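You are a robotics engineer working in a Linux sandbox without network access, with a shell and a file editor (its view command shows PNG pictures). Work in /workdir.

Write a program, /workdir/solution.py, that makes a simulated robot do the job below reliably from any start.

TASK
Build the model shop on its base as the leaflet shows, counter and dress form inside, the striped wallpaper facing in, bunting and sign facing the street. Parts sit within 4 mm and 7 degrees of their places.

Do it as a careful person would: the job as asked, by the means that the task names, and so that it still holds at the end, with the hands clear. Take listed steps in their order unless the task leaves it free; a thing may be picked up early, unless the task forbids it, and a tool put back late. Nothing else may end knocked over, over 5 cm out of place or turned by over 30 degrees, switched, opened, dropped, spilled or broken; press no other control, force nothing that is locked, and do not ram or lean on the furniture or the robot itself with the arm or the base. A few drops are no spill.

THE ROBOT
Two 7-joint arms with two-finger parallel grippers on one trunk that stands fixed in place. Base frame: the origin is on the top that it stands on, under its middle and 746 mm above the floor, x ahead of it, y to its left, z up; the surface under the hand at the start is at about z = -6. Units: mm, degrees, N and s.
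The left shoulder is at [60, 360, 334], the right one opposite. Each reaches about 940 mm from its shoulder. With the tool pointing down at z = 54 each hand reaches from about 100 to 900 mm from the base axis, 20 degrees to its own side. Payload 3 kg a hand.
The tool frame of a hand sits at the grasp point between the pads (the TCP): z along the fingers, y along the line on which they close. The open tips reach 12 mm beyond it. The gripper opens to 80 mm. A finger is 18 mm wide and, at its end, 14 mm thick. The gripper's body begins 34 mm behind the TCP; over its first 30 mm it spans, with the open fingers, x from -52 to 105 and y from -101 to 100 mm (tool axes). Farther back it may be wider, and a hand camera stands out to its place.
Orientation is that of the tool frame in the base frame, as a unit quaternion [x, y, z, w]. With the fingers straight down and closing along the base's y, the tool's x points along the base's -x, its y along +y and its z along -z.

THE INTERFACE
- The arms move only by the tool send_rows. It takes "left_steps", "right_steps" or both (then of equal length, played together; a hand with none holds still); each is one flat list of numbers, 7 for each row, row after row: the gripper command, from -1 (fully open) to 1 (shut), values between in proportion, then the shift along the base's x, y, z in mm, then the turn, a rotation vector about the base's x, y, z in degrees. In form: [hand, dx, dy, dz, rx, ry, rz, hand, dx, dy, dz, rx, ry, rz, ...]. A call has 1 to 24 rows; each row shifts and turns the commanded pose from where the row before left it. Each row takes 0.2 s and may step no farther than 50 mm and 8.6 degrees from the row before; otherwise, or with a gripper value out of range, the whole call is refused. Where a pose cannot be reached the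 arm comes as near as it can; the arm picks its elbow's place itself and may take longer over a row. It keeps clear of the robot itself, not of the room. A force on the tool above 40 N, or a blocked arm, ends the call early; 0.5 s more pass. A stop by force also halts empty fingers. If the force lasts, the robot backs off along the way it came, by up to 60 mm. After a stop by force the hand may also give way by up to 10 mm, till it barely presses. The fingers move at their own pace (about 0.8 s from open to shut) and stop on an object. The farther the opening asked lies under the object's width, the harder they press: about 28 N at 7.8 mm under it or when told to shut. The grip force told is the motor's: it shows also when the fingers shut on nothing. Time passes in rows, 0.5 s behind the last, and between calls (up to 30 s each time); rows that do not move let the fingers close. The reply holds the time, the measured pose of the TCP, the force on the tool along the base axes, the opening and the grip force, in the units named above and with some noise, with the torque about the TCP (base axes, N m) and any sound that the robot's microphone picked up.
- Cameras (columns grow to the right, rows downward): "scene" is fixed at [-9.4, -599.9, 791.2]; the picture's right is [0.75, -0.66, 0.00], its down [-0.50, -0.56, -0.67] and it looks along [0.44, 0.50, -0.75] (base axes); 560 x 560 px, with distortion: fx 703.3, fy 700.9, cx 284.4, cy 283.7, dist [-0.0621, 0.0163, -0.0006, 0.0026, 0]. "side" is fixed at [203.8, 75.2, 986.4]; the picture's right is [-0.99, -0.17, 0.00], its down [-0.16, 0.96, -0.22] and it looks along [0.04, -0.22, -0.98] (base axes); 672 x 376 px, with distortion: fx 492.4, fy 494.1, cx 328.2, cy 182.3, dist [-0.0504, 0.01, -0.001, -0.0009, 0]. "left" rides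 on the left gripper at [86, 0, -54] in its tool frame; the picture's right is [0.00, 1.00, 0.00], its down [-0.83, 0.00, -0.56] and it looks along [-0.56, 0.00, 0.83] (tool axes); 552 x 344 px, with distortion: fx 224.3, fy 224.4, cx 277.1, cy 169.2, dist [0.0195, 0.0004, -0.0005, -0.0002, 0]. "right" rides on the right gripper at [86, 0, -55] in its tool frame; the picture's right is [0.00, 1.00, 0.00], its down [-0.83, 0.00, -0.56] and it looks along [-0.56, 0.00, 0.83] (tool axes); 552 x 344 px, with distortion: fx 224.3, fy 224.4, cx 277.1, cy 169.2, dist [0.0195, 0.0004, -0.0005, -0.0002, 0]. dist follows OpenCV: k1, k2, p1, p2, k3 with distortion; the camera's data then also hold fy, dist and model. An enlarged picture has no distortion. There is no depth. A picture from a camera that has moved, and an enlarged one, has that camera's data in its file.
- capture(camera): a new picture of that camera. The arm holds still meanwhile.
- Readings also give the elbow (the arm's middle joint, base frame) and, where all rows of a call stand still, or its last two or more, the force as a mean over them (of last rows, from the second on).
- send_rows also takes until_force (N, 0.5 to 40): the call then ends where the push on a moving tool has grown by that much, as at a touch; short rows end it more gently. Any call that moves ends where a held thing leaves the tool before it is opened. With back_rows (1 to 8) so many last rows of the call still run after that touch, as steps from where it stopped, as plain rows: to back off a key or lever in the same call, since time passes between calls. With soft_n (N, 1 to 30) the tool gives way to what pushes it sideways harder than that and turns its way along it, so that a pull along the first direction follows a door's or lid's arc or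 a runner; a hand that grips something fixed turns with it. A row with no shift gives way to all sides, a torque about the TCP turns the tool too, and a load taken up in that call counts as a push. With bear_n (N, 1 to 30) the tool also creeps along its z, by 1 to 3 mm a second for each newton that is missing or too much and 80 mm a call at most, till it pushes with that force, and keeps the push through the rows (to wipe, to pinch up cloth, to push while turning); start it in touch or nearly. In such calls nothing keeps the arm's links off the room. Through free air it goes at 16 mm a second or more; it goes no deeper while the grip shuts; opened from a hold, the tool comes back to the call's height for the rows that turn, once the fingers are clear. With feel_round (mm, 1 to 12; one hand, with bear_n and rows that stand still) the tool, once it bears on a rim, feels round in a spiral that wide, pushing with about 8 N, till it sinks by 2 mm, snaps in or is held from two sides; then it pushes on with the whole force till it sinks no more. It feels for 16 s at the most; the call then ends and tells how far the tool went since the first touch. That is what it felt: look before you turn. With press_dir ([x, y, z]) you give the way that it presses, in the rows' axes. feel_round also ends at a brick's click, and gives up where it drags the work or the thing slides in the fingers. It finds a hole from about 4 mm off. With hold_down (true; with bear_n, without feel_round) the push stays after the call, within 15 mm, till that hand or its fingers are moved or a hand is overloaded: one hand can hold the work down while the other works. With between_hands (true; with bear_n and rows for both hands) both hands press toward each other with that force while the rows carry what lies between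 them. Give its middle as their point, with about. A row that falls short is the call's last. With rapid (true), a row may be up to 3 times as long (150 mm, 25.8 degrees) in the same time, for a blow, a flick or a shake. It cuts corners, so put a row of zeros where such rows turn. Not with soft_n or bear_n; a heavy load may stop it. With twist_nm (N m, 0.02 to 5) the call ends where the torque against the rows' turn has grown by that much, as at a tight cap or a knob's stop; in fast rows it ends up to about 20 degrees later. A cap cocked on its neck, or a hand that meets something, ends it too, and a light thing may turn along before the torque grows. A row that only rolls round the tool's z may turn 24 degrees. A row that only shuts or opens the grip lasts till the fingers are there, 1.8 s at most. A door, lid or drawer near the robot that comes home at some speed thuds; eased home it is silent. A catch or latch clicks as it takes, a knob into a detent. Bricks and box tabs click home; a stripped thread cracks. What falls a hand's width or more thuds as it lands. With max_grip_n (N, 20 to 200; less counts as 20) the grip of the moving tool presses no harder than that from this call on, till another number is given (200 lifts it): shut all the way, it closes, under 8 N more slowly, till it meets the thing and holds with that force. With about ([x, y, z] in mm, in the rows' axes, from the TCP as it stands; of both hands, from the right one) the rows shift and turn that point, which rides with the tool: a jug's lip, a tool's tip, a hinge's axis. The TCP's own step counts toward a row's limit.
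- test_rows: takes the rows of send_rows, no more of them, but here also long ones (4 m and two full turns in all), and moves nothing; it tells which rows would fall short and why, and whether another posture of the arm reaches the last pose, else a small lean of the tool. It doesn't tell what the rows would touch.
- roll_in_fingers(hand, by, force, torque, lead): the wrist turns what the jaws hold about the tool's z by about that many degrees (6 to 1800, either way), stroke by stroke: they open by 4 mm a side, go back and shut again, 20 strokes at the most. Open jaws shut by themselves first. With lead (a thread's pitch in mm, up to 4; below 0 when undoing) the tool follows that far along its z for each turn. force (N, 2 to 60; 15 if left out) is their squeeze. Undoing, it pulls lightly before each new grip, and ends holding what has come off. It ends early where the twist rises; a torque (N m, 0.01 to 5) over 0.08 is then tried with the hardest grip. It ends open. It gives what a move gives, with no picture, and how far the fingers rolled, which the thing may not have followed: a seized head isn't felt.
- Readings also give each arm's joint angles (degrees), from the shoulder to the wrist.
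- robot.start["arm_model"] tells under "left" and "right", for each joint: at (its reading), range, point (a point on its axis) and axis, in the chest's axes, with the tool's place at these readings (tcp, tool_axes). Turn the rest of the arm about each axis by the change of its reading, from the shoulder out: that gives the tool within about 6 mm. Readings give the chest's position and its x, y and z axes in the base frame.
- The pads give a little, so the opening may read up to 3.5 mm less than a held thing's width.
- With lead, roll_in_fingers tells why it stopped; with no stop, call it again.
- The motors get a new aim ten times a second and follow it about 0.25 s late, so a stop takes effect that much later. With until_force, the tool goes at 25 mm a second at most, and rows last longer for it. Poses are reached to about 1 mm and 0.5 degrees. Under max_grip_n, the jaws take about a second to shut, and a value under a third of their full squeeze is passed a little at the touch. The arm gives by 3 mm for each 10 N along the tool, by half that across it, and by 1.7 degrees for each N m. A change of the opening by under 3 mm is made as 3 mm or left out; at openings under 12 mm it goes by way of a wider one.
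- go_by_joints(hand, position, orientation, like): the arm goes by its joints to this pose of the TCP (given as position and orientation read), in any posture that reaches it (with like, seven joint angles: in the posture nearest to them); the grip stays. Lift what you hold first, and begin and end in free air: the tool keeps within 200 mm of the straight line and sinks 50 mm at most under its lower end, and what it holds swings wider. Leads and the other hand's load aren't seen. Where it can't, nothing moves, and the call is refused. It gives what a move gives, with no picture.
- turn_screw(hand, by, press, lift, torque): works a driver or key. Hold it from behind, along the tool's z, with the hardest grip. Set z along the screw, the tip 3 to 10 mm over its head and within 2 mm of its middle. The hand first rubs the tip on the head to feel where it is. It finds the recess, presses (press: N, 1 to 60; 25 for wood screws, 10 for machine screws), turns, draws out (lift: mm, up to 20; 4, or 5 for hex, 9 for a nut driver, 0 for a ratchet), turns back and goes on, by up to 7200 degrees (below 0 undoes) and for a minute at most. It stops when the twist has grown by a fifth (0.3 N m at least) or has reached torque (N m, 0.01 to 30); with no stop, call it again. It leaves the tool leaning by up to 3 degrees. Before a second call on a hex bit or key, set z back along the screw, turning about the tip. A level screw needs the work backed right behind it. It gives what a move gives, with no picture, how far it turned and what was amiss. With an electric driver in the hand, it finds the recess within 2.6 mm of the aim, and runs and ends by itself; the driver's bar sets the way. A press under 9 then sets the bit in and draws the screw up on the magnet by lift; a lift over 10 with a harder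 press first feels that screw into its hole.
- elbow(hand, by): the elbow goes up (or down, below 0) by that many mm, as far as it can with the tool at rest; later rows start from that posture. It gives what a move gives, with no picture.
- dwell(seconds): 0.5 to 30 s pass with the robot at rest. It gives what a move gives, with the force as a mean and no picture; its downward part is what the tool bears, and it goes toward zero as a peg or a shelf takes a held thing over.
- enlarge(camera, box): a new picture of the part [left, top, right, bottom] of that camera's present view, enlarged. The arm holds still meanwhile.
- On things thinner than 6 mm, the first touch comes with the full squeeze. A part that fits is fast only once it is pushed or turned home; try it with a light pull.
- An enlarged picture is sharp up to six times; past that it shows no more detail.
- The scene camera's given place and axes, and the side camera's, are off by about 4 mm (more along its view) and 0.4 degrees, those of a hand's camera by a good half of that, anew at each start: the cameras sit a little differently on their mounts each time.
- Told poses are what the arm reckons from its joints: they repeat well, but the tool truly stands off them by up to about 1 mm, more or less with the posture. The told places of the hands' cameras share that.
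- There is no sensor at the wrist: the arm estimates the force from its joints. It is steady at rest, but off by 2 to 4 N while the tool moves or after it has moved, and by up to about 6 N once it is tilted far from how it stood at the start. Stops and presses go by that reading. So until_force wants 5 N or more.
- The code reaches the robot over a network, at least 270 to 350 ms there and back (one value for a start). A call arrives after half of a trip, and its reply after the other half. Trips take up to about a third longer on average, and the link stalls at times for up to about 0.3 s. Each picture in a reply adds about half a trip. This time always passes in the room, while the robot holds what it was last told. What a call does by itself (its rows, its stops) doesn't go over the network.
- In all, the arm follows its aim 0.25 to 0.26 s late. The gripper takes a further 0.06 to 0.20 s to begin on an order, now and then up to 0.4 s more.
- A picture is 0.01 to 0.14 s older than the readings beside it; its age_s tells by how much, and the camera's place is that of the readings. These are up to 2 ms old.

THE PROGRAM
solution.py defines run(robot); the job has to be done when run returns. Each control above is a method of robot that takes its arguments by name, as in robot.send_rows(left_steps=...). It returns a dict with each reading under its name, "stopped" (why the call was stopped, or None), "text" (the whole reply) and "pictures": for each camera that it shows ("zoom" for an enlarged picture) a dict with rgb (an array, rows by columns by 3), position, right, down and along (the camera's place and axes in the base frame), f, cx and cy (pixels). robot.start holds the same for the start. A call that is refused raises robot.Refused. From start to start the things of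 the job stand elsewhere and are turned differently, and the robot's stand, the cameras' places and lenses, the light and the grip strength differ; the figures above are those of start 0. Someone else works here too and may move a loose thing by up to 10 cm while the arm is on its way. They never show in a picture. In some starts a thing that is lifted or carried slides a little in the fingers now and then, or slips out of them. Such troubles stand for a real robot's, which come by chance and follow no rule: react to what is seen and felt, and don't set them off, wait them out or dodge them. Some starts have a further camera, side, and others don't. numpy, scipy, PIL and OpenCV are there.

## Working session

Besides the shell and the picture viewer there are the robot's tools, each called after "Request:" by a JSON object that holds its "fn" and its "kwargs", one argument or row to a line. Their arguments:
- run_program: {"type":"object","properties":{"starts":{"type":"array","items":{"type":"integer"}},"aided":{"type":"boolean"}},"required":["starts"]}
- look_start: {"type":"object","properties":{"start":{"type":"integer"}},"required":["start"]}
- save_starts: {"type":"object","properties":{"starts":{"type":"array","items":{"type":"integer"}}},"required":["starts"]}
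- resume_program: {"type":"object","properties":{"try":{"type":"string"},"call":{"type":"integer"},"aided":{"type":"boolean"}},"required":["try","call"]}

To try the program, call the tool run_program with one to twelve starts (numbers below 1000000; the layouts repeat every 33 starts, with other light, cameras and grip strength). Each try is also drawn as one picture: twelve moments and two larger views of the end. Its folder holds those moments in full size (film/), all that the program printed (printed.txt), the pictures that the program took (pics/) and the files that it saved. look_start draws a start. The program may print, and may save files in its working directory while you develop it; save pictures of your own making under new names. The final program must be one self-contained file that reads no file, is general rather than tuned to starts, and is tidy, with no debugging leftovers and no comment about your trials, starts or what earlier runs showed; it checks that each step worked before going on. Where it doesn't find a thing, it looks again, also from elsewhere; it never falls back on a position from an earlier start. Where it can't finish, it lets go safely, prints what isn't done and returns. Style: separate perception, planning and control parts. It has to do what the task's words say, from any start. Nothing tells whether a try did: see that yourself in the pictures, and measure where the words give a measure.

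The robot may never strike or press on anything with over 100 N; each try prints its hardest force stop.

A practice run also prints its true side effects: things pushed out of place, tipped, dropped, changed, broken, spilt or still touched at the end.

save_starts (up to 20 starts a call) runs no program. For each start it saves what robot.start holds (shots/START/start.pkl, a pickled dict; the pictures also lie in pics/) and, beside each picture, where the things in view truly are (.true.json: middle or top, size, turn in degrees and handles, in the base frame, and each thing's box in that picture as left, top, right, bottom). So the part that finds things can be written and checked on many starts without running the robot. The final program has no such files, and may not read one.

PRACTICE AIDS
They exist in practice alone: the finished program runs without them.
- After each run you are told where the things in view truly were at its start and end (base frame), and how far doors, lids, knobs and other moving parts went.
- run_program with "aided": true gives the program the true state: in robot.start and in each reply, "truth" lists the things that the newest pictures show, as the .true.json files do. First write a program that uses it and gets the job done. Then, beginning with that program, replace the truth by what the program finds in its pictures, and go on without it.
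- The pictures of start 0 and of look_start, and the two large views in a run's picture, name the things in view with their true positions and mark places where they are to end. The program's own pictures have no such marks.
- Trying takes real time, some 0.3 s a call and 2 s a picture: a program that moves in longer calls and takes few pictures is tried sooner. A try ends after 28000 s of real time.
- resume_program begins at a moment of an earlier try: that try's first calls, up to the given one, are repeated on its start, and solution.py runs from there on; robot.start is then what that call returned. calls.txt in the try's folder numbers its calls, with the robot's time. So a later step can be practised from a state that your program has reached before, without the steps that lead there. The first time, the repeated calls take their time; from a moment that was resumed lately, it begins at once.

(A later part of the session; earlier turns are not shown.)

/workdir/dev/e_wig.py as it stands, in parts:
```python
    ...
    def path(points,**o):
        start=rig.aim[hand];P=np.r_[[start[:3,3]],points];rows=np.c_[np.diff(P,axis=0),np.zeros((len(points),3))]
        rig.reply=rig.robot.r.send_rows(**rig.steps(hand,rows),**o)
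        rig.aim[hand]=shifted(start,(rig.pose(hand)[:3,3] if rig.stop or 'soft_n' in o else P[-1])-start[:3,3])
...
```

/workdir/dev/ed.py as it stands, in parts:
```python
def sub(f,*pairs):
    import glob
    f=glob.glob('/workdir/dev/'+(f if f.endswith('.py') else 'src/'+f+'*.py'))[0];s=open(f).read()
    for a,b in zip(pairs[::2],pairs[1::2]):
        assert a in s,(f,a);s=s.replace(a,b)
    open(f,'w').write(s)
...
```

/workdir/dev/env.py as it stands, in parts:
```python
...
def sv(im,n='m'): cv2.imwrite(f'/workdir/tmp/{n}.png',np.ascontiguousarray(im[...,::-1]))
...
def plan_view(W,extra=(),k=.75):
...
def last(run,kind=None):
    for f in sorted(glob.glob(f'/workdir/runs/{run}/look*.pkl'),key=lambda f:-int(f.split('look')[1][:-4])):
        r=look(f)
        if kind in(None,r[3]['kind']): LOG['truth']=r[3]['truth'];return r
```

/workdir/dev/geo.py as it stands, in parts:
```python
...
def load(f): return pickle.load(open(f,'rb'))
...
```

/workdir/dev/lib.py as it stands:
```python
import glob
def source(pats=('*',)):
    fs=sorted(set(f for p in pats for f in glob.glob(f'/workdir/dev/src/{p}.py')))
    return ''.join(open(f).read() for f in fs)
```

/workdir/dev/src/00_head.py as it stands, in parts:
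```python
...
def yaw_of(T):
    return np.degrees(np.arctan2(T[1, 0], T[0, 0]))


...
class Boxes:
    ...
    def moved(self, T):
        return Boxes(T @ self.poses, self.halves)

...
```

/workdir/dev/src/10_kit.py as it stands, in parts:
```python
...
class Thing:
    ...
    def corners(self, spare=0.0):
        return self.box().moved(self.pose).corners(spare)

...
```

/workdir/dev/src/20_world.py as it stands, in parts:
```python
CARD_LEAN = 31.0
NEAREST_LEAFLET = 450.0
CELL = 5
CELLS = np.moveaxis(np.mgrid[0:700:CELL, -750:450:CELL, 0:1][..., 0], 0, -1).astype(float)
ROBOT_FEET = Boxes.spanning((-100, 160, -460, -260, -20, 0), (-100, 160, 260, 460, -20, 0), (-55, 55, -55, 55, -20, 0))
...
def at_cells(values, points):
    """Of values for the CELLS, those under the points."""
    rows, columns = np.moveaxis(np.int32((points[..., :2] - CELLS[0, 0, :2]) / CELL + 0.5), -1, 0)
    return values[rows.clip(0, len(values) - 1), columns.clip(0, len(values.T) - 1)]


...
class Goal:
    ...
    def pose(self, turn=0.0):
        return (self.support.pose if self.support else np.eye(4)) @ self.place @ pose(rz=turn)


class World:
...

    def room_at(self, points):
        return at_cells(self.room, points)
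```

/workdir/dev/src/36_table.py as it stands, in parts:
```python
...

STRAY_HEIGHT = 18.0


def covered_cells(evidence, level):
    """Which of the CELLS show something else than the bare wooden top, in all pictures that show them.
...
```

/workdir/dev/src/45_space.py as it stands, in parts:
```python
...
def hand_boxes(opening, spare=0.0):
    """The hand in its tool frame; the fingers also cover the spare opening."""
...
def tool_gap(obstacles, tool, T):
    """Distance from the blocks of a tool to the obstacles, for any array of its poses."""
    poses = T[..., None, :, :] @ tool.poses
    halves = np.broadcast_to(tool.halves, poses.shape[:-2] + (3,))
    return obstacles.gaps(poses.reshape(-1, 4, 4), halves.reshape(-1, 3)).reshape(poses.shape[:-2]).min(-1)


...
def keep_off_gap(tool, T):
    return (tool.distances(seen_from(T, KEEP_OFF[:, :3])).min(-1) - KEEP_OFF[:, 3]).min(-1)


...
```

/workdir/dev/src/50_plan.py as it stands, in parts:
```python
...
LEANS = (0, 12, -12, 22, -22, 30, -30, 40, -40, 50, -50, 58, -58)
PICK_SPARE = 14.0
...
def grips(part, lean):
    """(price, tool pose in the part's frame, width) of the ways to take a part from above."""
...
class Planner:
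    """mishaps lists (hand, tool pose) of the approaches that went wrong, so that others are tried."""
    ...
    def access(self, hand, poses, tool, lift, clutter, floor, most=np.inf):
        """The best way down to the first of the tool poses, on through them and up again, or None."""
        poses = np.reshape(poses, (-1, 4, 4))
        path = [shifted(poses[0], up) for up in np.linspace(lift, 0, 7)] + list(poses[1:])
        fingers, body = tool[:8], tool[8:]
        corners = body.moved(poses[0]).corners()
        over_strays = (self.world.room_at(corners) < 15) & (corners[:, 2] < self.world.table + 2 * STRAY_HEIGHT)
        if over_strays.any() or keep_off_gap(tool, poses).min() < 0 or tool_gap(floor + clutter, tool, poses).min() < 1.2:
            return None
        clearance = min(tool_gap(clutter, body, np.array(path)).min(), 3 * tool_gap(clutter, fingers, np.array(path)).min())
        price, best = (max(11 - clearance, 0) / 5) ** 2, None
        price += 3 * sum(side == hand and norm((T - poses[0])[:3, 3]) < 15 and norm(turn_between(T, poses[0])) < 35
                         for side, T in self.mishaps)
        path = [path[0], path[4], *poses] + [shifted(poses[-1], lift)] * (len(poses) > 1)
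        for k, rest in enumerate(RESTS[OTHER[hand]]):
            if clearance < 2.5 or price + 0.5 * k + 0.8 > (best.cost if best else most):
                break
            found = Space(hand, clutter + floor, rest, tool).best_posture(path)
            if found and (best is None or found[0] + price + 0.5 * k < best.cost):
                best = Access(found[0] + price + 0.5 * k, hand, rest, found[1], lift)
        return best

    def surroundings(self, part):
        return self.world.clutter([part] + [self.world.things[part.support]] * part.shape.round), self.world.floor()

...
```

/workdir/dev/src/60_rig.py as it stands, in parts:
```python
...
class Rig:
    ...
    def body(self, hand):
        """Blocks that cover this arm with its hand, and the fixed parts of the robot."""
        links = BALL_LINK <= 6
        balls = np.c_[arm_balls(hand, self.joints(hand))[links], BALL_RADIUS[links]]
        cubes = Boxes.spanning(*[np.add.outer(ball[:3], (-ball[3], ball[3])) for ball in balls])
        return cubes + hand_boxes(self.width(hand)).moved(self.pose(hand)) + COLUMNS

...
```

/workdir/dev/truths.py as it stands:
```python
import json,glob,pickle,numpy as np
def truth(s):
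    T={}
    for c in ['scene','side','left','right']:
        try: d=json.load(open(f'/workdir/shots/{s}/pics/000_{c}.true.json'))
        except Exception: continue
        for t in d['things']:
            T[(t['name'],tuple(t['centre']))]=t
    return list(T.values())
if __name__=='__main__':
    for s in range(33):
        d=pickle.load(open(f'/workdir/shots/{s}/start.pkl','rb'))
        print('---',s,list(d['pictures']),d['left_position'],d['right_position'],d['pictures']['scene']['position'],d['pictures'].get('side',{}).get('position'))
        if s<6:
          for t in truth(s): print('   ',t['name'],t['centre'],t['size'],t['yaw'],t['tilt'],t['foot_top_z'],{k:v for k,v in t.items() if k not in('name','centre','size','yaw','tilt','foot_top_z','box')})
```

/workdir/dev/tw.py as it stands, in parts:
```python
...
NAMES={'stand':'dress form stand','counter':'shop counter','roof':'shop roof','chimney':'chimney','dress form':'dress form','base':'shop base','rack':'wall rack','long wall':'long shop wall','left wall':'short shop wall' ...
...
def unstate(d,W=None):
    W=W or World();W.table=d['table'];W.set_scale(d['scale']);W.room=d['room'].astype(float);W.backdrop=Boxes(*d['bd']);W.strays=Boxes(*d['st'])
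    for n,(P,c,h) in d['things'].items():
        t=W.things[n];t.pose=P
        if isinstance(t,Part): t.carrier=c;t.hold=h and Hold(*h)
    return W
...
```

```bash
cd /workdir && cat dev/env.py dev/tw.py dev/feas.sh dev/lg.py dev/ed.py; ls dev; ls runs/037_start24 | head -30
```

```text
import sys,time,pickle,glob,os;sys.path.insert(0,'/workdir/dev')
from lib import source
from truths import truth
exec(source());exec(open('/workdir/dev/tw.py').read())
HOOK=lambda *a:None
np.set_printoptions(suppress=True,linewidth=150,precision=2)
if os.path.exists("/workdir/tmp/m.png"): os.remove("/workdir/tmp/m.png")
def sv(im,n='m'): cv2.imwrite(f'/workdir/tmp/{n}.png',np.ascontiguousarray(im[...,::-1]))
def tile(ims,cols):
    h=max(i.shape[0] for i in ims);w=max(i.shape[1] for i in ims);o=np.zeros((h*((len(ims)+cols-1)//cols),w*cols,3),np.uint8)
    for k,i in enumerate(ims): o[k//cols*h:k//cols*h+i.shape[0],k%cols*w:k%cols*w+i.shape[1]]=i
    return o
def plan_view(W,extra=(),k=.75):
    im=np.full((int(1200*k),int(750*k),3),255,np.uint8);uv=lambda P:np.int32(np.c_[P[:,0],450-P[:,1]]*k)
    m=cv2.resize(np.uint8(W.room.T[::-1]<=0),(int(700*k),int(1200*k)),interpolation=0)>0;im[:,:m.shape[1]][m]=(225,225,225)
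    def bx(B,c,t=1):
        for i in range(len(B.poses)): cv2.polylines(im,[cv2.convexHull(uv(B[i:i+1].corners()))],True,c,t)
    bx(W.backdrop.moved(pose(26)),(200,120,0));bx(W.strays,(255,0,0));bx(COLUMNS,(0,0,0));bx(blocks(W.things.values()),(0,0,255))
    for e in extra: bx(e,(0,160,0))
    for t in W.parts:
        if t.loose: cv2.putText(im,t.name[:5],tuple(map(int,uv(t.middle[None])[0]+(8,0))),0,.35,(160,0,160))
    return im[int(130*k):int(1120*k)]
def last(run,kind=None):
    for f in sorted(glob.glob(f'/workdir/runs/{run}/look*.pkl'),key=lambda f:-int(f.split('look')[1][:-4])):
        r=look(f)
        if kind in(None,r[3]['kind']): LOG['truth']=r[3]['truth'];return r
# development only: fill a World from the truth
def fill_world(W,T,leaf_x=None):
    by={}
    for t in T: by.setdefault(t['name'],[]).append(t)
    b=by['shop base'][0]; s=b['size'][0]/190; W.set_scale(s); W.table=b['foot_top_z'][0]
    P=lambda t,z=None: pose(t['centre'][0],t['centre'][1],W.table if z is None else z,rz=t['yaw'])
    W.base.pose=P(b,W.table+14*s)
    lw=by['long shop wall'][0]; W.rack.pose=P(lw,W.table+14*s)@pose(0,-90*s,0)
    for n,m in {'stand':'dress form stand','counter':'shop counter','roof':'shop roof','chimney':'chimney','dress form':'dress form'}.items():
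        if m in by: W.things[n].pose=P(by[m][0])
    for n,t in zip(['left pot','middle pot'],by.get('rose pot',[])): W.things[n].pose=P(t)
    for p in W.parts:
        if p.berth: p.pose=W.rack.at(*p.berth);p.carrier='rack'
    l=by.get('shop leaflet')
    if l:
        l=l[0]; F=pose(l['centre'][0],l['centre'][1],W.table,rz=l['yaw']+90)@pose(-l['size'][1]/2)
    else: F=pose(leaf_x,-200,W.table)
    W.backdrop=Boxes.spanning((0,200,-1500,1500,-30,305)).moved(F@pose(ry=31))+backdrop([])
import pickle
def keep(name,p,png=True):
    if png: cv2.imwrite(name+'.png',p.rgb[::-1,::-1,::-1])
    pickle.dump({k:v for k,v in p.__dict__.items() if k in('tool','mount','rgb','focal','centre','size','told')}|{'rb':(p.robot.poses.astype('f'),p.robot.halves)},open(name+'.pkl','wb'))
def fetch(f):
    p=Picture.__new__(Picture);p.__dict__.update(pickle.load(open(f,'rb')));return fix(p)
def fix(p):
    p.robot=Boxes(*p.rb) if hasattr(p,'rb') else finger_outline(p.opening).moved(p.tool)+COLUMNS;return p
def say(rig,h,tag=''):
    r=rig.reply;print(tag,'t',r['time'],h,r[h+'_position'],'F',r[h+'_contact_force'],'T',r[h+'_wrist_torque'],'w',r[h+'_width'],r[h+'_gripper_force'],r['stopped'],[l for l in r['text'].split('\n') if not l.startswith(('left_','right_','chest','time','left joints','right joints','truth'))])
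def draw(things,p,blockers=None,gain=.7,k=1,reach=None):
    im=(255*(p.rgb/255)**gain).astype(np.uint8)
    if k!=1: im=cv2.resize(im,None,fx=k,fy=k,interpolation=cv2.INTER_CUBIC)
    for t in things:
        e=visible_edges(t,p,blockers)
        if not len(e): continue
        u,n,d=normals_in_picture(t,p,e);f,_,w,_=match_edges(t,p,e,.5)
        good=w*(np.abs(dot(f-u,n))/d<2.5*np.hypot(.11,.4/d))
        for a,g in zip(u,good): cv2.circle(im,tuple(int(round(x)) for x in ((a+.5)*k-.5)*16),int(1.1*16),(0,255,0) if g>.5 else (0,255,255) if g>0 else (255,0,0),-1,cv2.LINE_AA,4)
    return im[::-1,::-1]
class Spy:
    """logs refusals and gathers the truth"""
    def __init__(s,robot): s.r=robot;s.seen={};s.start=robot.start;s.Refused=robot.Refused;s.last={};s.note(robot.start)
    def note(s,r):
        for t in r.get('truth',[]): s.seen[t['name'],tuple(t['centre'])]=t
        if r.get('truth'):
            s.last=r['truth'];A=LOG.setdefault('all',{})
            for n in {t['name'] for t in s.last}:
                new=[t for t in s.last if t['name']==n];old=[k for k in A if k[0]==n]
                if len(new)<len(old): old=[min(old,key=lambda k:norm(np.subtract(k[1],t['centre']))) for t in new]
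                for k in set(old): del A[k]
                for t in new: A[n,tuple(t['centre'])]=t
            LOG['truth']=list(A.values())
    def __getattr__(s,k):
        f=getattr(s.r,k)
        def g(**a):
            try: r=f(**a)
            except s.Refused as e: note('REFUSED',k,{x:np.round(v,1).tolist() if isinstance(v,list) else v for x,v in a.items()},e);raise
            if k in('enlarge','capture'): s.note(r)
            LOG['t']=r.get('time',LOG['t'])
            if k in('send_rows','go_by_joints'):
                x=[l for l in r['text'].split('\n') if l and not l.startswith(('left_','right_','chest','time','left joints','right joints','truth'))]
                if r['stopped'] or any('ound' in l for l in x): note('  REPLY',k,[l[:36] if 'as much as was asked' in l else l for l in x])
            if k=='go_by_joints':
                e=np.abs(np.array(r[a['hand']+'_joint angles'])-a['like']).max()
                if e>6 or r['stopped']: note('GO off',e,r['stopped'],np.round(a['like']),r[a['hand']+'_joint angles'])
            if k=='send_rows' and 'out of reach' in r['text']: note('SHORT',[l for l in r['text'].split('\n') if 'out of reach' in l])
            return r
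        return g
np.set_printoptions(suppress=True,precision=2,linewidth=200)
LOG={'n':0,'t':0,'f':None,'pics':True,'all':{}}
def note(*a):
    if LOG['f'] is None: LOG['f']=open('log.txt','w')
    print(f"{LOG['t']:6.0f}",*[round(float(x),3) if isinstance(x,(float,np.floating)) else x for x in a],file=LOG['f'],flush=True)
def shot(thing,p,blockers,fit):
    LOG['n']+=1;name=f"{LOG['n']:03d}_{thing.name.replace(' ','_')}"
    note('  fit',name,f'{fit.worst_share:.2f}/{sum(map(len,fit.met))}',fit.values,'true-est',truth_miss(thing,p))
    d={k:v for k,v in p.__dict__.items() if k in('tool','mount','focal','centre','size','told')}|{'rb':(p.robot.poses.astype('f'),p.robot.halves)}
    if not hasattr(p,'file'): p.file=name+'.jpg';cv2.imwrite(p.file,p.rgb[::-1,::-1,::-1],[cv2.IMWRITE_JPEG_QUALITY,96,cv2.IMWRITE_JPEG_SAMPLING_FACTOR,cv2.IMWRITE_JPEG_SAMPLING_FACTOR_444])
    pickle.dump((name,p.file,d,thing.name,thing.pose,thing.scale,None if blockers is None else (blockers.poses,blockers.halves)),open('shots.pkl','ab'))
def shots(run):
    f=open(run+'/shots.pkl','rb');out={};W=World()
    while True:
        try: name,file,d,n,P,s,b=pickle.load(f)
        except EOFError: return out
        p=Picture.__new__(Picture);p.__dict__.update(d);fix(p);p.rgb=np.ascontiguousarray(cv2.imread(run+'/'+file)[::-1,::-1,::-1]);p.file=file
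        import copy;t=copy.copy(W.things[n]);t.pose=P;t.scale=s;out[int(name[:3])]=(t,p,None if b is None else Boxes(*b))

NAMES={'stand':'dress form stand','counter':'shop counter','roof':'shop roof','chimney':'chimney','dress form':'dress form','base':'shop base','rack':'wall rack','long wall':'long shop wall','left wall':'short shop wall','right wall':'short shop wall','window':'window panel','gate':'gate panel','sign':'shop sign','lamp':'street lamp','left pot':'rose pot','middle pot':'rose pot'}
def truth_miss(thing,p):
    c=thing.at(z=(thing.shape.top+thing.shape.bottom)/2)[:3,3];T=[t for t in LOG.get('truth',[]) if t['name']==NAMES[thing.name]]
    if not T: return ''
    t=min(T,key=lambda t:norm(t['centre']-c));d=(t['centre']-c)
    return f"{d.round(1)} tilt {t['tilt']}"+(f" !!! tool {(d@p.tool[:3,:3]).round(1)}" if norm(d)>3 else '')
def slim(p):
    return {k:v for k,v in p.__dict__.items() if k in('tool','mount','focal','centre','size','told')}|{'rb':(p.robot.poses.astype('f'),p.robot.halves),'jpg':cv2.imencode('.jpg',p.rgb,[cv2.IMWRITE_JPEG_QUALITY,97,cv2.IMWRITE_JPEG_SAMPLING_FACTOR,cv2.IMWRITE_JPEG_SAMPLING_FACTOR_444])[1]}
def unslim(d):
    p=Picture.__new__(Picture);p.__dict__.update(d);p.rgb=cv2.imdecode(d['jpg'],1);return fix(p)
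def state(W):
    return dict(table=W.table,scale=W.base.scale,room=W.room.astype('f2'),bd=(W.backdrop.poses,W.backdrop.halves),st=(W.strays.poses,W.strays.halves),
      things={n:(t.pose,getattr(t,'carrier',None),t.hold and (t.hold.hand,t.hold.pose,t.hold.width,t.hold.taken) if isinstance(t,Part) else None) for n,t in W.things.items()})
def unstate(d,W=None):
    W=W or World();W.table=d['table'];W.set_scale(d['scale']);W.room=d['room'].astype(float);W.backdrop=Boxes(*d['bd']);W.strays=Boxes(*d['st'])
    for n,(P,c,h) in d['things'].items():
        t=W.things[n];t.pose=P
        if isinstance(t,Part): t.carrier=c;t.hold=h and Hold(*h)
    return W
def HOOK(kind,*a):
    if kind=='carry': return DROP(*a)
    eyes,pics,*more=a;LOG['k']=LOG.get('k',0)+1;note('  saved',LOG['k'],kind)
    pickle.dump(dict(kind=kind,world=state(eyes.world),pics=[slim(p) for p in pics],name=more and more[0].name,area=more and more[1],truth=list(LOG['all'].values())),open(f"look{LOG['k']:02d}.pkl",'wb'))
def DROP(*a): pass
def look(f):
    d=pickle.load(open(f,'rb'));W=unstate(d['world']);return W,[unslim(p) for p in d['pics']],d['name'] and W.things[d['name']],d
def report(b,robot):
    W=b.world
    if not robot.start.get('truth'): return
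    try:
        b.hands.withdraw();b.mover.park('right');robot.seen.clear()
        for hd in (90,-90):
            b.eyes.aim('left',W.base.at(z=30)[:3,3],(yaw_of(W.base.pose)+hd,0,300));keep(f'end{hd}',b.rig.look('left',W.base.corners(60)))
    except Trouble as e: note('report',e)
    T=list(robot.seen.values());t=[t for t in T if t['name']=='shop base'][0];s=W.base.scale
    B=pose(*t['centre'],rz=t['yaw'])@pose(z=7*s);V=World();V.set_scale(s);V.base.pose=B;bad=[]
    for p in V.parts:
        p.pose=V.seated_pose(p);c=p.at(z=p.shape.top/2)[:3,3];C=[t for t in T if t['name']==NAMES[p.name]]
        if not C: note('END',p.name,'unseen');continue
        t=min(C,key=lambda t:norm(t['centre']-c));d=(t['centre']-c)@B[:3,:3];dy=min(abs(wrap(t['yaw']-yaw_of(B)-a)) for a in p.turns)*(not p.shape.round)
        note('END',p.name,d.round(1),t['tilt'],dy)
        if norm(d)>2.6 or t['tilt']>4 or dy>4: bad.append((p.name,d.round(1).tolist(),t['tilt'],round(dy)))
    print('BAD',bad[:2],len(bad))
def EXPERIMENT(*a): pass
cd /workdir;(python3 dev/feas.py $(seq 0 2 32) > tmp/f0.txt 2>&1 & python3 dev/feas.py $(seq 1 2 32) > tmp/f1.txt 2>&1; wait); sort -n tmp/f0.txt tmp/f1.txt
# compact log: one line per carry; only odd ones unless 'all'
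import sys,re,glob
def ints(s): return ','.join(f'{float(x):.0f}' for x in s.split())
for f in sorted(glob.glob('/workdir/runs/'+sys.argv[1]+'/log.txt')):
    print('#',f.split('/')[-2]);line='';odd=False
    def flush():
        global line,odd
        if line and (odd or len(sys.argv)>2): print(line[:460])
        line='';odd=False
    for l in open(f):
        w=l.split()
        if len(w)<2: continue
        k=w[1];m=re.search(r'\[([^\]]*)\] tilt (\d+)',l);miss=f' ({ints(m[1])} t{m[2]})' if m and '!!!' in l else ''
        if k=='====': flush();line=w[0]+' '+re.sub(r'(\d+\.\d)\d+',r'\1',' '.join(w[2:])).replace(' to base','').replace(' lean ',' L').replace('.0 ',' ')+':';odd='rescue' in l or 'handover' in l
        elif k=='pushed': line+=f' p{float(w[4]):.0f}';odd|=line.count(' p')>3
        elif k=='confirm':
            if 0<=float(w[-1])<.55: line+=f' c:{w[2][:4]}{float(w[-1]):.2f}';odd=True
        elif k=='fit':
            s=float(w[3].split('/')[0])
            if s<.45 or miss: line+=f' [{w[2][:7]} {w[3]}{miss}]';odd=True
        elif k=='sighted':
            a,b=map(float,re.findall(r' (\d\.\d+|0)(?= )',l[7:])[:2])
            if a<.8 or miss: line+=f' S:{w[2][:4]} {a:.2f}/{b:.2f}{miss}';odd=True
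        elif k=='examined':
            a,b=map(float,re.findall(r' (\d+\.\d+)',l[7:])[:2]);line+=f' E:{w[2][:4]} {a:.2f} t{b:.0f}{miss}';odd|=a<.8 or bool(miss)
        elif k=='saved':
            if w[3] in('wide','all','close'): line+=f' {w[3][0]}{w[2]}'
        elif k=='inspected':
            if float(w[2])<.5: line+=f' i{float(w[2]):.2f}';odd|=float(w[2])<.42
        elif k=='aligned':
            if float(w[-1])<.6: line+=f' a{float(w[-1]):.2f}'
        elif k=='face': line+=f' f{float(w[-2])*float(w[-1]):+.2f}'
        elif k=='lift': line+=' ^'+w[0]
        elif k=='SAG': line+=' S'
        elif k in('calibrated','suspected'):
            if miss: line+=' CAL'+miss;odd=True
        elif k in('EXP','shut','END','GO','shares','centre'): pass
        elif k=='REPLY':
            if 'left the tool' in l: line+=' DROP'+w[0];odd=True
            elif 'ound' in l or 'block' in l or 'above 40' in l or 'go_by' in l: line+=' {'+w[0]+re.sub(r'stopped in row \d+ \(\w+ hand\)','',' '.join(w[2:]))[:110]+'}';odd=True
        elif k=='REFUSED': line+=' REF'
        elif k=='TROUBLE': line+=' <'+' '.join(w[2:]).replace('the ','').replace('is not where it was','LOST')[:60]+'>';odd=True
        else: line+=' <'+re.sub(r'(\d+\.\d\d)\d+',r'\1',' '.join(w[1:]))[:90]+'>';odd=True
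    flush()
def sub(f,*pairs):
    import glob
    f=glob.glob('/workdir/dev/'+(f if f.endswith('.py') else 'src/'+f+'*.py'))[0];s=open(f).read()
    for a,b in zip(pairs[::2],pairs[1::2]):
        assert a in s,(f,a);s=s.replace(a,b)
    open(f,'w').write(s)
def between(f,a,b,new):
    import glob
    f=glob.glob('/workdir/dev/'+(f if f.endswith('.py') else 'src/'+f+'*.py'))[0];s=open(f).read()
    i=s.index(a);j=len(s) if b is None else s.index(b,i);open(f,'w').write(s[:i]+new+s[j:])
b.sh
ba2.py
ba_base.py
base.py
bench.py
bench.sh
bench2.py
cases.pkl
cases.py
cl.py
cs.py
e_build.py
e_drop.py
e_fine.py
e_probe.py
e_probe2.py
e_probe3.py
e_profile.py
e_survey.py
e_truth.py
e_two.py
e_wig.py
ed.py
env.py
ex.py
feas.py
feas.sh
geo.py
kin0.py
lg.py
lg.sh
lib.py
lk.py
mem.sh
mk.py
mont.py
names.py
pics.py
plot.py
plotlay.py
pushes.py
show.py
src
src_bak32
src_old1
sv.py
t_find.py
truths.py
tw.py
001_counter.jpg
002_counter.jpg
003_counter.jpg
004_counter.jpg
005_counter.jpg
006_counter.jpg
007_counter.jpg
008_counter.jpg
009_counter.jpg
010_counter.jpg
011_counter.jpg
012_counter.jpg
013_counter.jpg
014_counter.jpg
015_base.jpg
016_counter.jpg
017_base.jpg
018_base.jpg
019_counter.jpg
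020_base.jpg
021_base.jpg
022_base.jpg
023_roof.jpg
024_roof.jpg
025_roof.jpg
026_roof.jpg
027_roof.jpg
028_roof.jpg
029_roof.jpg
030_roof.jpg
```

```bash
cd /workdir && cat dev/src/40_kin.py dev/src/45_space.py; cat dev/feas.py
```

```text
# =============================================================================
# Planning: the arms
# =============================================================================

MIRROR = np.diag([1.0, -1.0, 1.0, 1.0])
LINKS = [pose(x=a, rx=twist) @ pose(z=d) for a, d, twist in [
    (0, 334, 0), (0, 0, -90), (0, 316, 90), (82.5, 0, 90), (-82.5, 384, -90), (0, 0, 90), (88, 0, 90)]]
FLANGE_TO_TCP = pose(z=207, rz=180)
PEDESTAL = np.array([60.0, -360.0, 0.0])
JOINT_SIGN = np.array([1, 1, 1, -1, 1, -1, 1])
JOINT_ZERO = np.array([0, 0, 0, 0, 0, 180, 0])
JOINT_LOW = np.array([-164, -99, -164, 6, -164, -33, -209])
JOINT_HIGH = np.array([164, 99, 164, 174, 164, 179, 119])

# Balls (x, y, z, radius) that cover each link; 8 is the hand, in the tool frame.
LINK_BALLS = {
    0: [(0, 0, 30, 58), (0, 0, 105, 60), (-80, 0, 45, 70)],
    1: [(0, -75, 0, 55), (0, -30, 0, 58), (0, 0, -120, 60), (0, 0, -170, 57), (0, -25, -65, 58)],
    2: [(0, 0, 30, 58), (0, 0, 75, 55), (0, -120, 0, 60), (0, -170, 0, 58), (0, -65, 25, 58)],
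    3: [(0, 0, -60, 55), (0, 0, -100, 58), (82, 60, 0, 52), (82, 20, 0, 54), (40, 30, -35, 55)],
    4: [(0, 0, 20, 54), (0, 0, 60, 52), (-82, 95, 0, 58), (-82, 60, 0, 55), (-40, 35, 30, 55)],
    5: [(0, 35, 0, 50), (0, 80, 0, 48), (0, 0, -220, 56), (0, 35, -175, 46), (0, 70, -135, 34),
        (0, 85, -95, 34), (0, 90, -50, 38)],
    6: [(0, 0, 5, 48), (45, 10, 0, 48), (88, 35, 0, 46), (88, -10, 0, 46)],
    8: [(0, 0, -130, 46), (0, -55, -122, 30), (0, 55, -122, 30), (86, 0, -56, 24), (55, 0, -75, 12),
        (-36, 0, -67, 24), (0, 0, -8, 14)] + [(0, y, z, 25) for y in (-77, -38, 0, 38, 77) for z in (-55, -80)],
}
BALL_LINK = np.array([link for link, balls in LINK_BALLS.items() for _ in balls])
BALL_PLACE = np.array([[*ball[:3], 1] for balls in LINK_BALLS.values() for ball in balls], float)
BALL_RADIUS = np.array([ball[3] for balls in LINK_BALLS.values() for ball in balls], float)
# The mast between the arms, which leans back.
POST_BALLS = np.array([(-0.3 * (z - 100), 0, z, 32) for z in range(185, 900, 45)], float)
# The zones round the feet of the arms and of the mast, out of which the robot keeps its hands.
KEEP_OFF = np.array([(60, y, z, radius) for y in (-360, 360)
                     for z, radius in ((25, 95), (65, 103), (95, 103), (125, 103), (165, 90), (210, 78))]
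                    + [(0, 0, z, radius) for z, radius in ((15, 50), (50, 42), (80, 40), (110, 40), (145, 32))], float)


def link_frames(hand, joints):
    """Frames 0 to 7 and the tool frame, for any array of postures."""
    angles = np.radians(JOINT_SIGN * np.asarray(joints, float) + JOINT_ZERO)
    T = np.broadcast_to(pose(*PEDESTAL), angles.shape[:-1] + (4, 4))
    frames = [T]
    for k, link in enumerate(LINKS):
        spin = np.zeros(T.shape)
        spin[..., 0, 0] = spin[..., 1, 1] = np.cos(angles[..., k])
        spin[..., 1, 0] = np.sin(angles[..., k])
        spin[..., 0, 1] = -spin[..., 1, 0]
        spin[..., 2, 2] = spin[..., 3, 3] = 1
        T = T @ link @ spin
        frames.append(T)
    frames = np.stack(frames + [T @ FLANGE_TO_TCP], -3)
    return MIRROR @ frames if hand == "left" else frames


def tool_pose(hand, joints):
    T = link_frames(hand, joints)[..., 8, :, :]
    return T @ MIRROR if hand == "left" else T


def arm_balls(hand, joints):
    return dot(link_frames(hand, joints)[..., BALL_LINK, :3, :], BALL_PLACE[:, None, :])


def postures(hand, T, wrist_angles=np.arange(-204.0, 119.0, 6.0)):
    """All postures within the joint limits that put the tool at T, one row each."""
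    flange = (MIRROR @ T @ MIRROR if hand == "left" else T) @ inverse(FLANGE_TO_TCP)
    q7, bend, flip = (g.ravel() for g in np.meshgrid(np.radians(wrist_angles), [1, -1], [1, -1]))
    c7, s7 = np.cos(q7)[:, None], np.sin(q7)[:, None]
    x6, y6 = c7 * flange[:3, 0] - s7 * flange[:3, 1], -flange[:3, 2]
    reach = flange[:3, 3] - 88 * x6 - PEDESTAL - 334 * UP
    upper, fore = np.hypot(316, 82.5), np.hypot(384, 82.5)
    with np.errstate(invalid="ignore", divide="ignore"):
        q4 = (-np.arctan2(82.5, 316) - np.arctan2(82.5, 384)
              - np.arccos((dot(reach, reach) - upper ** 2 - fore ** 2) / (2 * upper * fore)))
        c4, s4 = np.cos(q4)[:, None], np.sin(q4)[:, None]
        across, along = 316 * s4 + 82.5 * c4 - 82.5, 316 * c4 - 82.5 * s4 + 384
        u, v = dot(reach, x6), reach @ y6
        q6 = np.arctan2(u, v) + bend * np.arccos(along[:, 0] / np.hypot(u, v))
        c6, s6 = np.cos(q6)[:, None], np.sin(q6)[:, None]
        z5, x5 = s6 * x6 + c6 * y6, c6 * x6 - s6 * y6
        x4 = (reach - along * z5) / across
        q5 = np.arctan2(-dot(x5, np.cross(x4, z5)), dot(x5, x4))
        z3, x3 = s4 * x4 + c4 * z5, c4 * x4 - s4 * z5
        q1, q2 = np.arctan2(flip * z3[:, 1], flip * z3[:, 0]), flip * np.arccos(np.clip(z3[:, 2], -1, 1))
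        x2 = np.stack([np.cos(q2) * np.cos(q1), np.cos(q2) * np.sin(q1), -np.sin(q2)], -1)
        q3 = np.arctan2(np.cos(q1) * x3[:, 1] - np.sin(q1) * x3[:, 0], dot(x3, x2))
        joints = (np.degrees(np.stack([q1, q2, q3, q4, q5, q6, q7], -1)) - JOINT_ZERO) * JOINT_SIGN
        joints[:, 5] = wrap(joints[:, 5] - 73) + 73
        return joints[((joints > JOINT_LOW) & (joints < JOINT_HIGH)).all(1)]

# =============================================================================
# Planning: free space
# =============================================================================

OTHER = {"left": "right", "right": "left"}
CAMERA_TILT = 34.2
CAMERA_IN_TOOL = np.array([86.0, 0.0, -54.5])
HAND_BODY = (Boxes.spanning((-21, 21, -95, 95, -45, -34), (-21, 21, -102, 102, -112, -45), (-45, 45, -45, 45, -150, -100),
                            (-52, -20, -17, 17, -84, -46), (20, 80, -8, 8, -100, -68))
             + Boxes.spanning((-13, 13, -17, 17, -26, 0)).moved(pose(*CAMERA_IN_TOOL, ry=-CAMERA_TILT) @ pose(x=-1, z=1)))
MOVING_BALLS = (BALL_LINK >= 2) & (BALL_LINK <= 6)
EASY_POSTURE = np.array([0.0, 0.0, 0.0, 120.0, 0.0, 60.0, -45.0])
JOINT_WEIGHT = np.array([1.5, 2.0, 1.2, 1.2, 0.7, 0.7, 0.3])
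# Postures in which an arm waits, turned away from the work, while the other one moves.
RESTS = {"left": np.array([[0, -38, 0, 142, 0, 76, -45]], float),
         "right": np.array([[-41, -28, -19, 138, -9, 69, -9], [-79, -25, 0, 137, 0, 68, -35],
                            [0, -45, -50, 136, -33, 79, 12]], float)}


def hand_boxes(opening, spare=0.0):
    """The hand in its tool frame; the fingers also cover the spare opening."""
    inner, outer = opening / 2, min(opening + spare, 80) / 2
    fingers = [(-half, half, side * inner, side * (outer + thick), z0, z1) for side in (-1, 1)
               for half, thick, z0, z1 in ((9.2, 14.5, -7, 10), (7, 14.5, 9, 12.3), (10.5, 21, -19, -7),
                                           (10.5, 27, -35, -19))]
    return Boxes.spanning(*fingers) + HAND_BODY


def tool_frame(heading, lean=0.0):
    """The fingers point down and then lean toward the heading, which is where the camera looks."""
    return pose(rz=heading) @ pose(ry=180 - lean)


def strain(joints):
    """How awkward postures are: far from the easy one, or near the end of a joint's travel."""
    room = np.minimum(joints - JOINT_LOW - (0, 0, 0, 25, 0, 0, 0), JOINT_HIGH - (0, 0, 0, -8, 0, 25, 0) - joints)
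    return ((np.maximum(25 - room, 0) / 10) ** 2).sum(-1) + (((joints - EASY_POSTURE) / 100) ** 2) @ JOINT_WEIGHT / 2


def travel(a, b):
    return norm((np.asarray(a) - b) * JOINT_WEIGHT)


def ball_gap(centres, radii, others, other_radii):
    squares = dot(centres, centres)[..., None] + dot(others, others)[..., None, :] - 2 * centres @ others.swapaxes(-1, -2)
    return (np.sqrt(np.maximum(squares, 0)) - radii[:, None] - other_radii).min((-1, -2))


def tool_gap(obstacles, tool, T):
    """Distance from the blocks of a tool to the obstacles, for any array of its poses."""
    poses = T[..., None, :, :] @ tool.poses
    halves = np.broadcast_to(tool.halves, poses.shape[:-2] + (3,))
    return obstacles.gaps(poses.reshape(-1, 4, 4), halves.reshape(-1, 3)).reshape(poses.shape[:-2]).min(-1)


def seen_from(T, points):
    return (points - T[..., None, :3, 3]) @ T[..., :3, :3]


def keep_off_gap(tool, T):
    return (tool.distances(seen_from(T, KEEP_OFF[:, :3])).min(-1) - KEEP_OFF[:, 3]).min(-1)


class Space:
    """The free space of one arm while the other stands still. bare and load are blocks in the tool frame."""

    def __init__(self, hand, obstacles, other_joints, bare, load=None):
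        self.hand, self.obstacles, self.bare, self.load = hand, obstacles, bare, load
        self.other = arm_balls(OTHER[hand], other_joints)

    def arm_gap(self, joints):
        """Room that postures leave beyond the margins to the robot itself and to the things."""
        balls = arm_balls(self.hand, joints)
        outer, inner = BALL_LINK >= 5, (BALL_LINK == 1) | (BALL_LINK == 2)
        free, links = balls[..., BALL_LINK >= 2, :], balls[..., MOVING_BALLS, :]
        radii = BALL_RADIUS[BALL_LINK >= 2]
        return np.min([
            ball_gap(balls[..., outer, :], BALL_RADIUS[outer], balls[..., inner, :], BALL_RADIUS[inner]) - 22,
            ball_gap(free, radii, self.other[BALL_LINK > 0], BALL_RADIUS[BALL_LINK > 0]) - 24,
            ball_gap(free, radii, POST_BALLS[:, :3], POST_BALLS[:, 3]) - 12,
            3 * keep_off_gap(self.bare, tool_pose(self.hand, joints)),
            (self.obstacles.distances(links).min(-1) - BALL_RADIUS[MOVING_BALLS]).min(-1) - 25], 0)

    def gap(self, joints, margin=25.0):
        T = tool_pose(self.hand, joints)
        gaps = [self.arm_gap(joints), tool_gap(self.obstacles, self.bare, T) - margin]
        if self.load:
            robot = np.concatenate([self.other, POST_BALLS[:, :3]])
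            radii = np.concatenate([BALL_RADIUS, POST_BALLS[:, 3]])
            gaps += [(self.load.distances(seen_from(T, robot))[..., 0] - radii).min(-1) - margin,
                     tool_gap(self.obstacles + COLUMNS, self.load, T) - margin]
        return np.min(gaps, 0)

    def best_posture(self, poses, near=None):
        """(cost, posture at the first pose) to run through the poses in straight lines, or None."""
        chain = first = postures(self.hand, poses[0])
        costs = np.zeros(len(first))
        for T in poses:
            if not len(first):
                return None
            options = postures(self.hand, T)
            if not len(options):
                return None
            steps = travel(chain[:, None], options)
            chain = options[steps.argmin(1)]
            costs = np.maximum(costs, strain(chain))
            keep = (steps.min(1) < 75) & (costs < 9)
            first, chain, costs = first[keep], chain[keep], costs[keep]
            gaps = self.arm_gap(chain)
            costs = np.maximum(costs, strain(chain) + (np.maximum(25 - gaps, 0) / 15) ** 2)
            first, chain, costs = first[gaps > 0], chain[gaps > 0], costs[gaps > 0]
        if not len(first):
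            return None
        if near is not None:
            costs = costs + travel(first, near) / 500
        return costs.min(), first[costs.argmin()]

    def route(self, start, goal, seed=0):
        """Postures that lead from start to goal in straight joint moves, or None."""
        least = min(0.0, self.gap(np.array([start, goal])).min() - 1)

        def passes(a, b):
            return self.gap(np.linspace(a, b, int(travel(a, b) / 4) + 2)).min() >= least

        if passes(start, goal):
            return [goal]
        random = np.random.default_rng(seed)
        reached = [[], []]
        for spread in (15, 25, 40, 40, 60, 60):
            vias = start + random.uniform(size=(150, 1)) * (goal - start) + random.normal(0, spread, (150, 7))
            vias = np.clip(vias, JOINT_LOW + 25, JOINT_HIGH - 15)
            x, _, z = tool_pose(self.hand, vias)[:, :3, 3].T
            vias = vias[(self.gap(vias) > 10) & (x > -50) & (z > 180)]
            for via in vias[np.argsort(travel(vias, start) + travel(vias, goal))][:25]:
                ends = [passes(start, via), passes(via, goal)]
                if all(ends):
                    return [via, goal]
                if any(ends):
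                    reached[ends.index(True)].append(via)
        for a, b in sorted(itertools.product(*reached), key=lambda pair: travel(*pair))[:100]:
            if passes(a, b):
                return [a, b, goal]
        return None


import os;os.environ['OMP_NUM_THREADS']=os.environ['OPENBLAS_NUM_THREADS']='1'
exec(open('/workdir/dev/env.py').read())
L=lambda q:f"{q.pick.hand[0]}{np.degrees(np.arcsin(-q.grip[2,0])):.0f}/{q.pick.cost:.1f}+{q.place.cost:.1f}"
def aside(p,*a):
    w=P.set_aside(p,*a)
    if w: p.pose=w[0].goal.pose(w[0].turn);out.append(f'aside({p.name} {L(w[0])})')
    else: out.append(f'NOASIDE({p.name})')
    return bool(w)
def slide(r):
    t=r.thing
    for b in r.blockers: aside(b,Boxes(r.way@t.box().poses,np.repeat(t.box().halves,len(r.way),0)))
    B=t.pose;W.move(t,r.way[-1]);out.append(f'slide {t.name}{(t.pose-B)[:2,3].round()}{turn_between(B,t.pose)[2]:.0f}')
for s in map(int,sys.argv[1:]):
    T=truth(s);W=World();fill_world(W,T,max([t['centre'][0] for t in T if t['name']!='shop leaflet'])+65);P=Planner(W);t0=time.time();out=[]
    for p in W.parts:
        if p.pose is None: p.pose=W.seated_pose(p);continue
        pl=P.plans(p,W.seat(p))
        if (not pl or pl[0].cost>9) and not p.berth:
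            if not aside(p) and (r:=P.freeing_slide(p)): slide(r)
            pl=P.plans(p,W.seat(p))
        if pl:
            if pl[0].cost>6: out.append(f"{p.name}:{L(pl[0])}")
        else: out.append(f"{p.name.upper()}:NONE(seat {P.reach_cost(p,W.seated_pose(p),0,20):.1f})")
        p.pose=W.seated_pose(p);p.carrier=p.support
        if p.name=='counter':
            out.append(f'[{P.awkwardness(W.base.pose,40):.1f}]');t1=time.time();r=P.base_slide()
            if r: slide(r);out.append(f'->{P.awkwardness(W.base.pose,40):.1f} {time.time()-t1:.0f}s')
            for b in P.hemmed_in(): out.append('hem');aside(b)
    print(s,f'{time.time()-t0:.0f}s',' '.join(out),flush=True)
```

```bash
cd /workdir && python3 dev/lg.py '037_start24' | cut -c1-250 | head -20; cat > tmp/a.py <<'E'
exec(open('/workdir/dev/env.py').read())
W,pics,_,d=last('037_start24','survey')
for t in d['truth']: print(t['name'],t['centre'],t['size'],t.get('yaw'),t.get('tilt'))
print(W.table)
sv(plan_view(W))
E
python3 tmp/a.py
```

```text
# 037_start24
 CAL (-3,-4,5 t0) c3 E:left 0.95 t0
174 counter left 5.2 L22.0: <UNREACHED left hand would fall short: row 6 (row 6: the arm would meet the robot's body; s> <left hand does not reach [ 72. -218. 29.]>
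215 counter left 8.2 L22.0: <UNREACHED left hand would fall short: row 6 (row 6: the arm would meet the robot's body; s> <left hand does not reach [ 72. -218. 29.]>
583 long wall left 1.1 L0.0: ^599 DROP602 <long wall LOST> w7 c8 E:long 0.93 t0 f-0.00 f+0.23
812 window left 2.1 L0.0: ^831 DROP836 <window LOST> w9 c10 E:wind 0.98 t91 f-0.40 f-0.41
912 rescue window left 4.8 72.3 [-54. -12. 45.]: ^925
929 handover window right 8.2:
1133 roof right 4.1 L12.0: ^1149 DROP1153 <roof LOST> w11 c12 E:roof 1.16 t0
1202 roof right 4.1 L0.0: [141_roo 0.06/256 (-43,-55,-0 t0)] <roof LOST> w13 c14 E:roof 1.10 t0
1269 roof right 4.6 L-22.0: ^1291 DROP1293 <roof LOST> w15 c16 E:roof 1.10 t0
1394 rescue chimney right 16 16.5 [ 0. -8. 32.]: ^1417
2295 slide middle pot [ 59.1 -10.1] 0.0: w31 c32 E:midd 1.03 t83 <middle pot does not get to its seat>
3090 slide middle pot [ 74.2 -50.8] 0.0: w47 c48 E:midd 0.99 t83 <middle pot does not get to its seat>
3688 slide middle pot [ 77.8 -45.2] 0.0: w59 c60 E:midd 0.98 t84 <NOWAY> <middle pot LOST> w61 c62 E:midd 0.97 t83
4043 slide middle pot [101.6 -63.7] 0.0: w67 c68 E:midd 0.92 t83 <NOWAY> <middle pot LOST> w69 c70 E:midd 0.95 t83 <NOWAY> <middle pot LOST>
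book page [382.0, -610.0, 12.0] [102.0, 54.0, 7.0] -90.0 0
spacer strip [194.0, -713.0, 11.0] [102.0, 15.0, 4.0] 0.0 0
book cover [299.0, -610.0, 13.0] [110.0, 58.0, 8.0] -90.0 0
shop leaflet [667.0, -277.0, 122.0] [390.0, 179.0, 247.0] -90.0 0
dress form [329.0, -404.0, 16.0] [20.0, 20.0, 34.0] -125.0 0
shop sign [269.0, 16.0, 21.0] [66.0, 4.0, 34.0] -75.0 0
shop counter [73.0, -219.0, 15.0] [35.0, 19.0, 33.0] -146.0 0
shop roof [467.0, -327.0, 8.0] [163.0, 60.0, 19.0] 44.0 0
long shop wall [458.0, 30.0, 45.0] [155.0, 4.0, 81.0] -75.0 0
gate panel [357.0, 45.0, 45.0] [56.0, 4.0, 81.0] -75.0 0
rose pot [191.0, -168.0, 15.0] [20.0, 20.0, 31.0] 65.0 0
rose pot [150.0, -450.0, 15.0] [20.0, 20.0, 31.0] 163.0 0
window panel [413.0, 18.0, 45.0] [97.0, 4.0, 81.0] -75.0 0
dress form stand [485.0, -210.0, 21.0] [14.0, 14.0, 45.0] 161.0 0
short shop wall [311.0, 38.0, 45.0] [45.0, 4.0, 81.0] -75.0 0
short shop wall [381.0, -39.0, 45.0] [45.0, 4.0, 81.0] -75.0 0
chimney [147.0, -494.0, 16.0] [17.0, 17.0, 34.0] 146.0 0
wall rack [368.0, 5.0, 6.0] [170.0, 217.0, 14.0] -75.0 0
shop base [301.0, -247.0, 6.0] [196.0, 120.0, 14.0] -89.0 0
street lamp [291.0, -64.0, 48.0] [18.0, 18.0, 88.0] -75.0 0
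-1.1019452287329585
```

Request:
{"fn": "look_start", "kwargs": {
  "start": 24
}}

```text
time: 0.0
left_position: [580.9, -32.0, 239.6]
left_orientation: [0.0, 1.0, 0.0, 0.0]
left_contact_force: [0.0, 0.0, 0.0]
left_wrist_torque: [0.0, 0.0, 0.0]
left_width: 80.1
left_gripper_force: 0.1
left_joint angles: [32.7, 23.1, 4.8, 100.9, -2.3, 56.1, 38.4]
left_elbow: [224.0, 247.0, 592.9]
right_position: [349.0, -515.0, 294.9]
right_orientation: [0.0, 1.0, 0.001, 0.0]
right_contact_force: [0.0, 0.0, 0.0]
right_wrist_torque: [0.0, 0.0, 0.0]
right_width: 80.1
right_gripper_force: 0.1
right_joint angles: [-32.3, -38.2, 4.0, 159.8, 3.0, 58.4, -30.7]
right_elbow: [-46.8, -285.1, 633.2]
chest position: [0.1, -0.2, 334.1]
chest axes: [[1.0, 0.0, 0.0], [0.0, 1.0, 0.0], [0.0, 0.0, 1.0]]
pictures: runs/038_start24/pics/000_scene.png, runs/038_start24/pics/000_right.png, runs/038_start24/pics/000_left.png, runs/038_start24/pics/000_side.png
```

View /workdir/runs/038_start24/pics/000_side.png

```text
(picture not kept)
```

View /workdir/runs/038_start24/pics/000_scene.png

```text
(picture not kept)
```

```bash
cd /workdir && cat > tmp/a.py <<'E'
exec(open('/workdir/dev/env.py').read())
import collections
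D=collections.defaultdict(list)
for s in range(33):
    T=truth(s);b=[t for t in T if t['name']=='shop base'][0];z=b['foot_top_z'][0]
    for t in T:
        if t['name'] not in NAMES.values(): D[t['name']].append((*t['centre'][:2],t['foot_top_z'][0]-z,t['foot_top_z'][1]-z))
for n,v in D.items():
    v=np.array(v);print(n,len(v),v.min(0).round(),v.max(0).round())
W,pics,_,d=last('037_start24','survey')
P=Planner(W)
for n in ('chimney','middle pot','left pot'):
    p=W.things[n];print(n,p.pose[:3,3])
    around=P.surroundings(p)
    for lean in LEANS:
        for price,grip,width in grips(p,lean):
            tool=hand_boxes(width,PICK_SPARE);T=p.pose@grip
            if keep_off_gap(tool,T)>-3 and n!='left pot':
                c=tool[8:].moved(T).corners();k=W.room_at(c)<15
                print(lean,round(yaw_of(T)),'keep',keep_off_gap(tool,T).round(1),'low',(c[k,2].min()-W.table).round(1) if k.any() else None,'gap',tool_gap(around[0]+around[1],tool,T).round(1))
E
python3 tmp/a.py
```

```text
shop leaflet 17 [ 579. -420.    0.  245.] [711. -49.   0. 265.]
pearl stud 2 [459.  69.   0.  18.] [498. 108.   0.  18.]
book cover 3 [ 345. -650.   10.   18.] [ 392. -562.   10.   18.]
book page 11 [ 336. -698.    9.   16.] [ 467. -518.   11.   17.]
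chimney [ 147.   -494.73   -1.1 ]
0 -34 keep 1.4 low 65.9 gap 4.7
12 -34 keep 13.8 low 57.9 gap 3.6
22 -34 keep 23.7 low 39.4 gap 3.1
30 -34 keep 32.6 low 24.3 gap 2.9
-30 146 keep -2.3 low 45.2 gap 2.9
40 -34 keep 42.5 low 5.6 gap 3.0
-40 146 keep 13.6 low 32.8 gap 3.0
50 -34 keep 42.4 low -12.4 gap -12.4
-50 146 keep 30.7 low 20.2 gap 3.0
58 -34 keep 42.6 low -27.0 gap -25.0
-58 146 keep 42.6 low 10.3 gap 3.1
middle pot [ 149.63 -450.68   -1.1 ]
30 -41 keep 4.2 low 20.7 gap 0.3
30 -26 keep 0.5 low 20.7 gap -5.0
30 -11 keep -1.5 low 46.7 gap -2.0
30 -71 keep -0.7 low 20.7 gap 10.2
30 -56 keep 2.4 low 20.7 gap 6.0
40 -41 keep 16.5 low 2.0 gap -2.8
40 -26 keep 12.5 low 2.0 gap -6.0
40 -11 keep 7.7 low 39.9 gap -2.1
40 -86 keep 1.6 low 2.0 gap 2.0
40 -71 keep 10.8 low 2.0 gap 2.0
40 -56 keep 14.7 low 2.0 gap 2.0
50 -41 keep 19.9 low -16.0 gap -16.0
50 -26 keep 14.1 low -16.0 gap -16.0
50 -11 keep 7.4 low 32.6 gap -16.0
50 -86 keep 4.9 low -16.0 gap -16.0
50 -71 keep 10.8 low -16.0 gap -16.0
50 -56 keep 18.0 low -16.0 gap -16.0
-50 139 keep 2.0 low 16.6 gap -6.1
-50 154 keep -1.7 low 16.6 gap -6.0
-50 109 keep -2.7 low 16.6 gap -1.0
-50 124 keep 0.2 low 16.6 gap -1.9
58 -41 keep 20.0 low -30.6 gap -25.0
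58 -26 keep 14.1 low -30.6 gap -25.0
58 -11 keep 7.4 low 26.6 gap -25.0
58 4 keep 1.8 low 26.6 gap -25.0
58 -86 keep 4.8 low -30.6 gap -25.0
58 -71 keep 10.9 low -30.6 gap -25.0
58 -56 keep 18.1 low -30.6 gap -25.0
-58 139 keep 17.0 low 6.7 gap -7.2
-58 154 keep 13.0 low 26.6 gap -6.0
-58 169 keep 7.4 low 26.6 gap -1.9
-58 -176 keep 1.8 low 26.6 gap 1.4
-58 94 keep 4.8 low 6.7 gap -7.0
-58 109 keep 10.9 low 6.7 gap -7.0
-58 124 keep 15.2 low 6.7 gap -5.9
left pot [ 190.8  -168.03   -1.1 ]
```

```bash
cd /workdir && cat > tmp/e.py <<'E'
exec(open('/workdir/dev/ed.py').read())
sub('50','''        corners = body.moved(poses[0]).corners()
        over_strays = (self.world.room_at(corners) < 15) & (corners[:, 2] < self.world.table + 2 * STRAY_HEIGHT)
        if over_strays.any() or keep_off_gap(tool, poses).min() < 0 or tool_gap(floor + clutter, tool, poses).min() < 1.2:
            return None
''','''        headroom = self.world.headroom(body.moved(poses[0]).corners())
        if headroom < 1 or keep_off_gap(tool, poses).min() < 0 or tool_gap(floor + clutter, tool, poses).min() < 1.2:
            return None
''','''        price, best = (max(11 - clearance, 0) / 5) ** 2, None
''','''        price, best = (max(11 - clearance, 0) / 5) ** 2 + max(18 - headroom, 0) / 3, None
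''')
sub('36','''STRAY_HEIGHT = 18.0


''','''
''')
sub('20','''NEAREST_LEAFLET = 450.0
''','''NEAREST_LEAFLET = 450.0
STRAY_HEIGHT = 18.0
''','''    def room_at(self, points):
        return at_cells(self.room, points)
''','''    def room_at(self, points):
        return at_cells(self.room, points)

    def headroom(self, points):
        """How high the points stay over the low things that may lie beside the bare table."""
        return points[self.room_at(points) < 15, 2].min(initial=np.inf) - self.table - STRAY_HEIGHT
''')
E
python3 tmp/e.py; cat > dev/feas2.py <<'E'
import os;os.environ['OMP_NUM_THREADS']=os.environ['OPENBLAS_NUM_THREADS']='1'
src=open('/workdir/dev/feas.py').read()
a,b=src.split("for s in map(int,sys.argv[1:]):")
b=b.replace(b.split('\n')[1],"    W=surveyed(s)\n    if W is None: print(s,'no survey');continue\n    P=Planner(W);t0=time.time();out=[]")
exec(a)
def surveyed(s):
    for r in sorted(glob.glob('/workdir/runs/*_start*'),reverse=True):
        if int(r.split('start')[1])%33==s and os.path.exists(r+'/log.txt'):
            k=[l.split()[2] for l in open(r+'/log.txt') if l.split()[1:2]==['saved'] and 'survey' in l]
            if k:
                try: return unstate(pickle.load(open(f'{r}/look{int(k[-1]):02d}.pkl','rb'))['world'])
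                except Exception as e: pass
exec("for s in map(int,sys.argv[1:]):"+b)
E
python3 dev/feas2.py 24
```

```text
24 17s [7.2] slide base[50.  0.]-60 ->1.4 6s hem aside(roof r0/0.2+0.2) aside(chimney r-40/4.4+1.7) aside(middle pot r-58/5.1+1.8)
```

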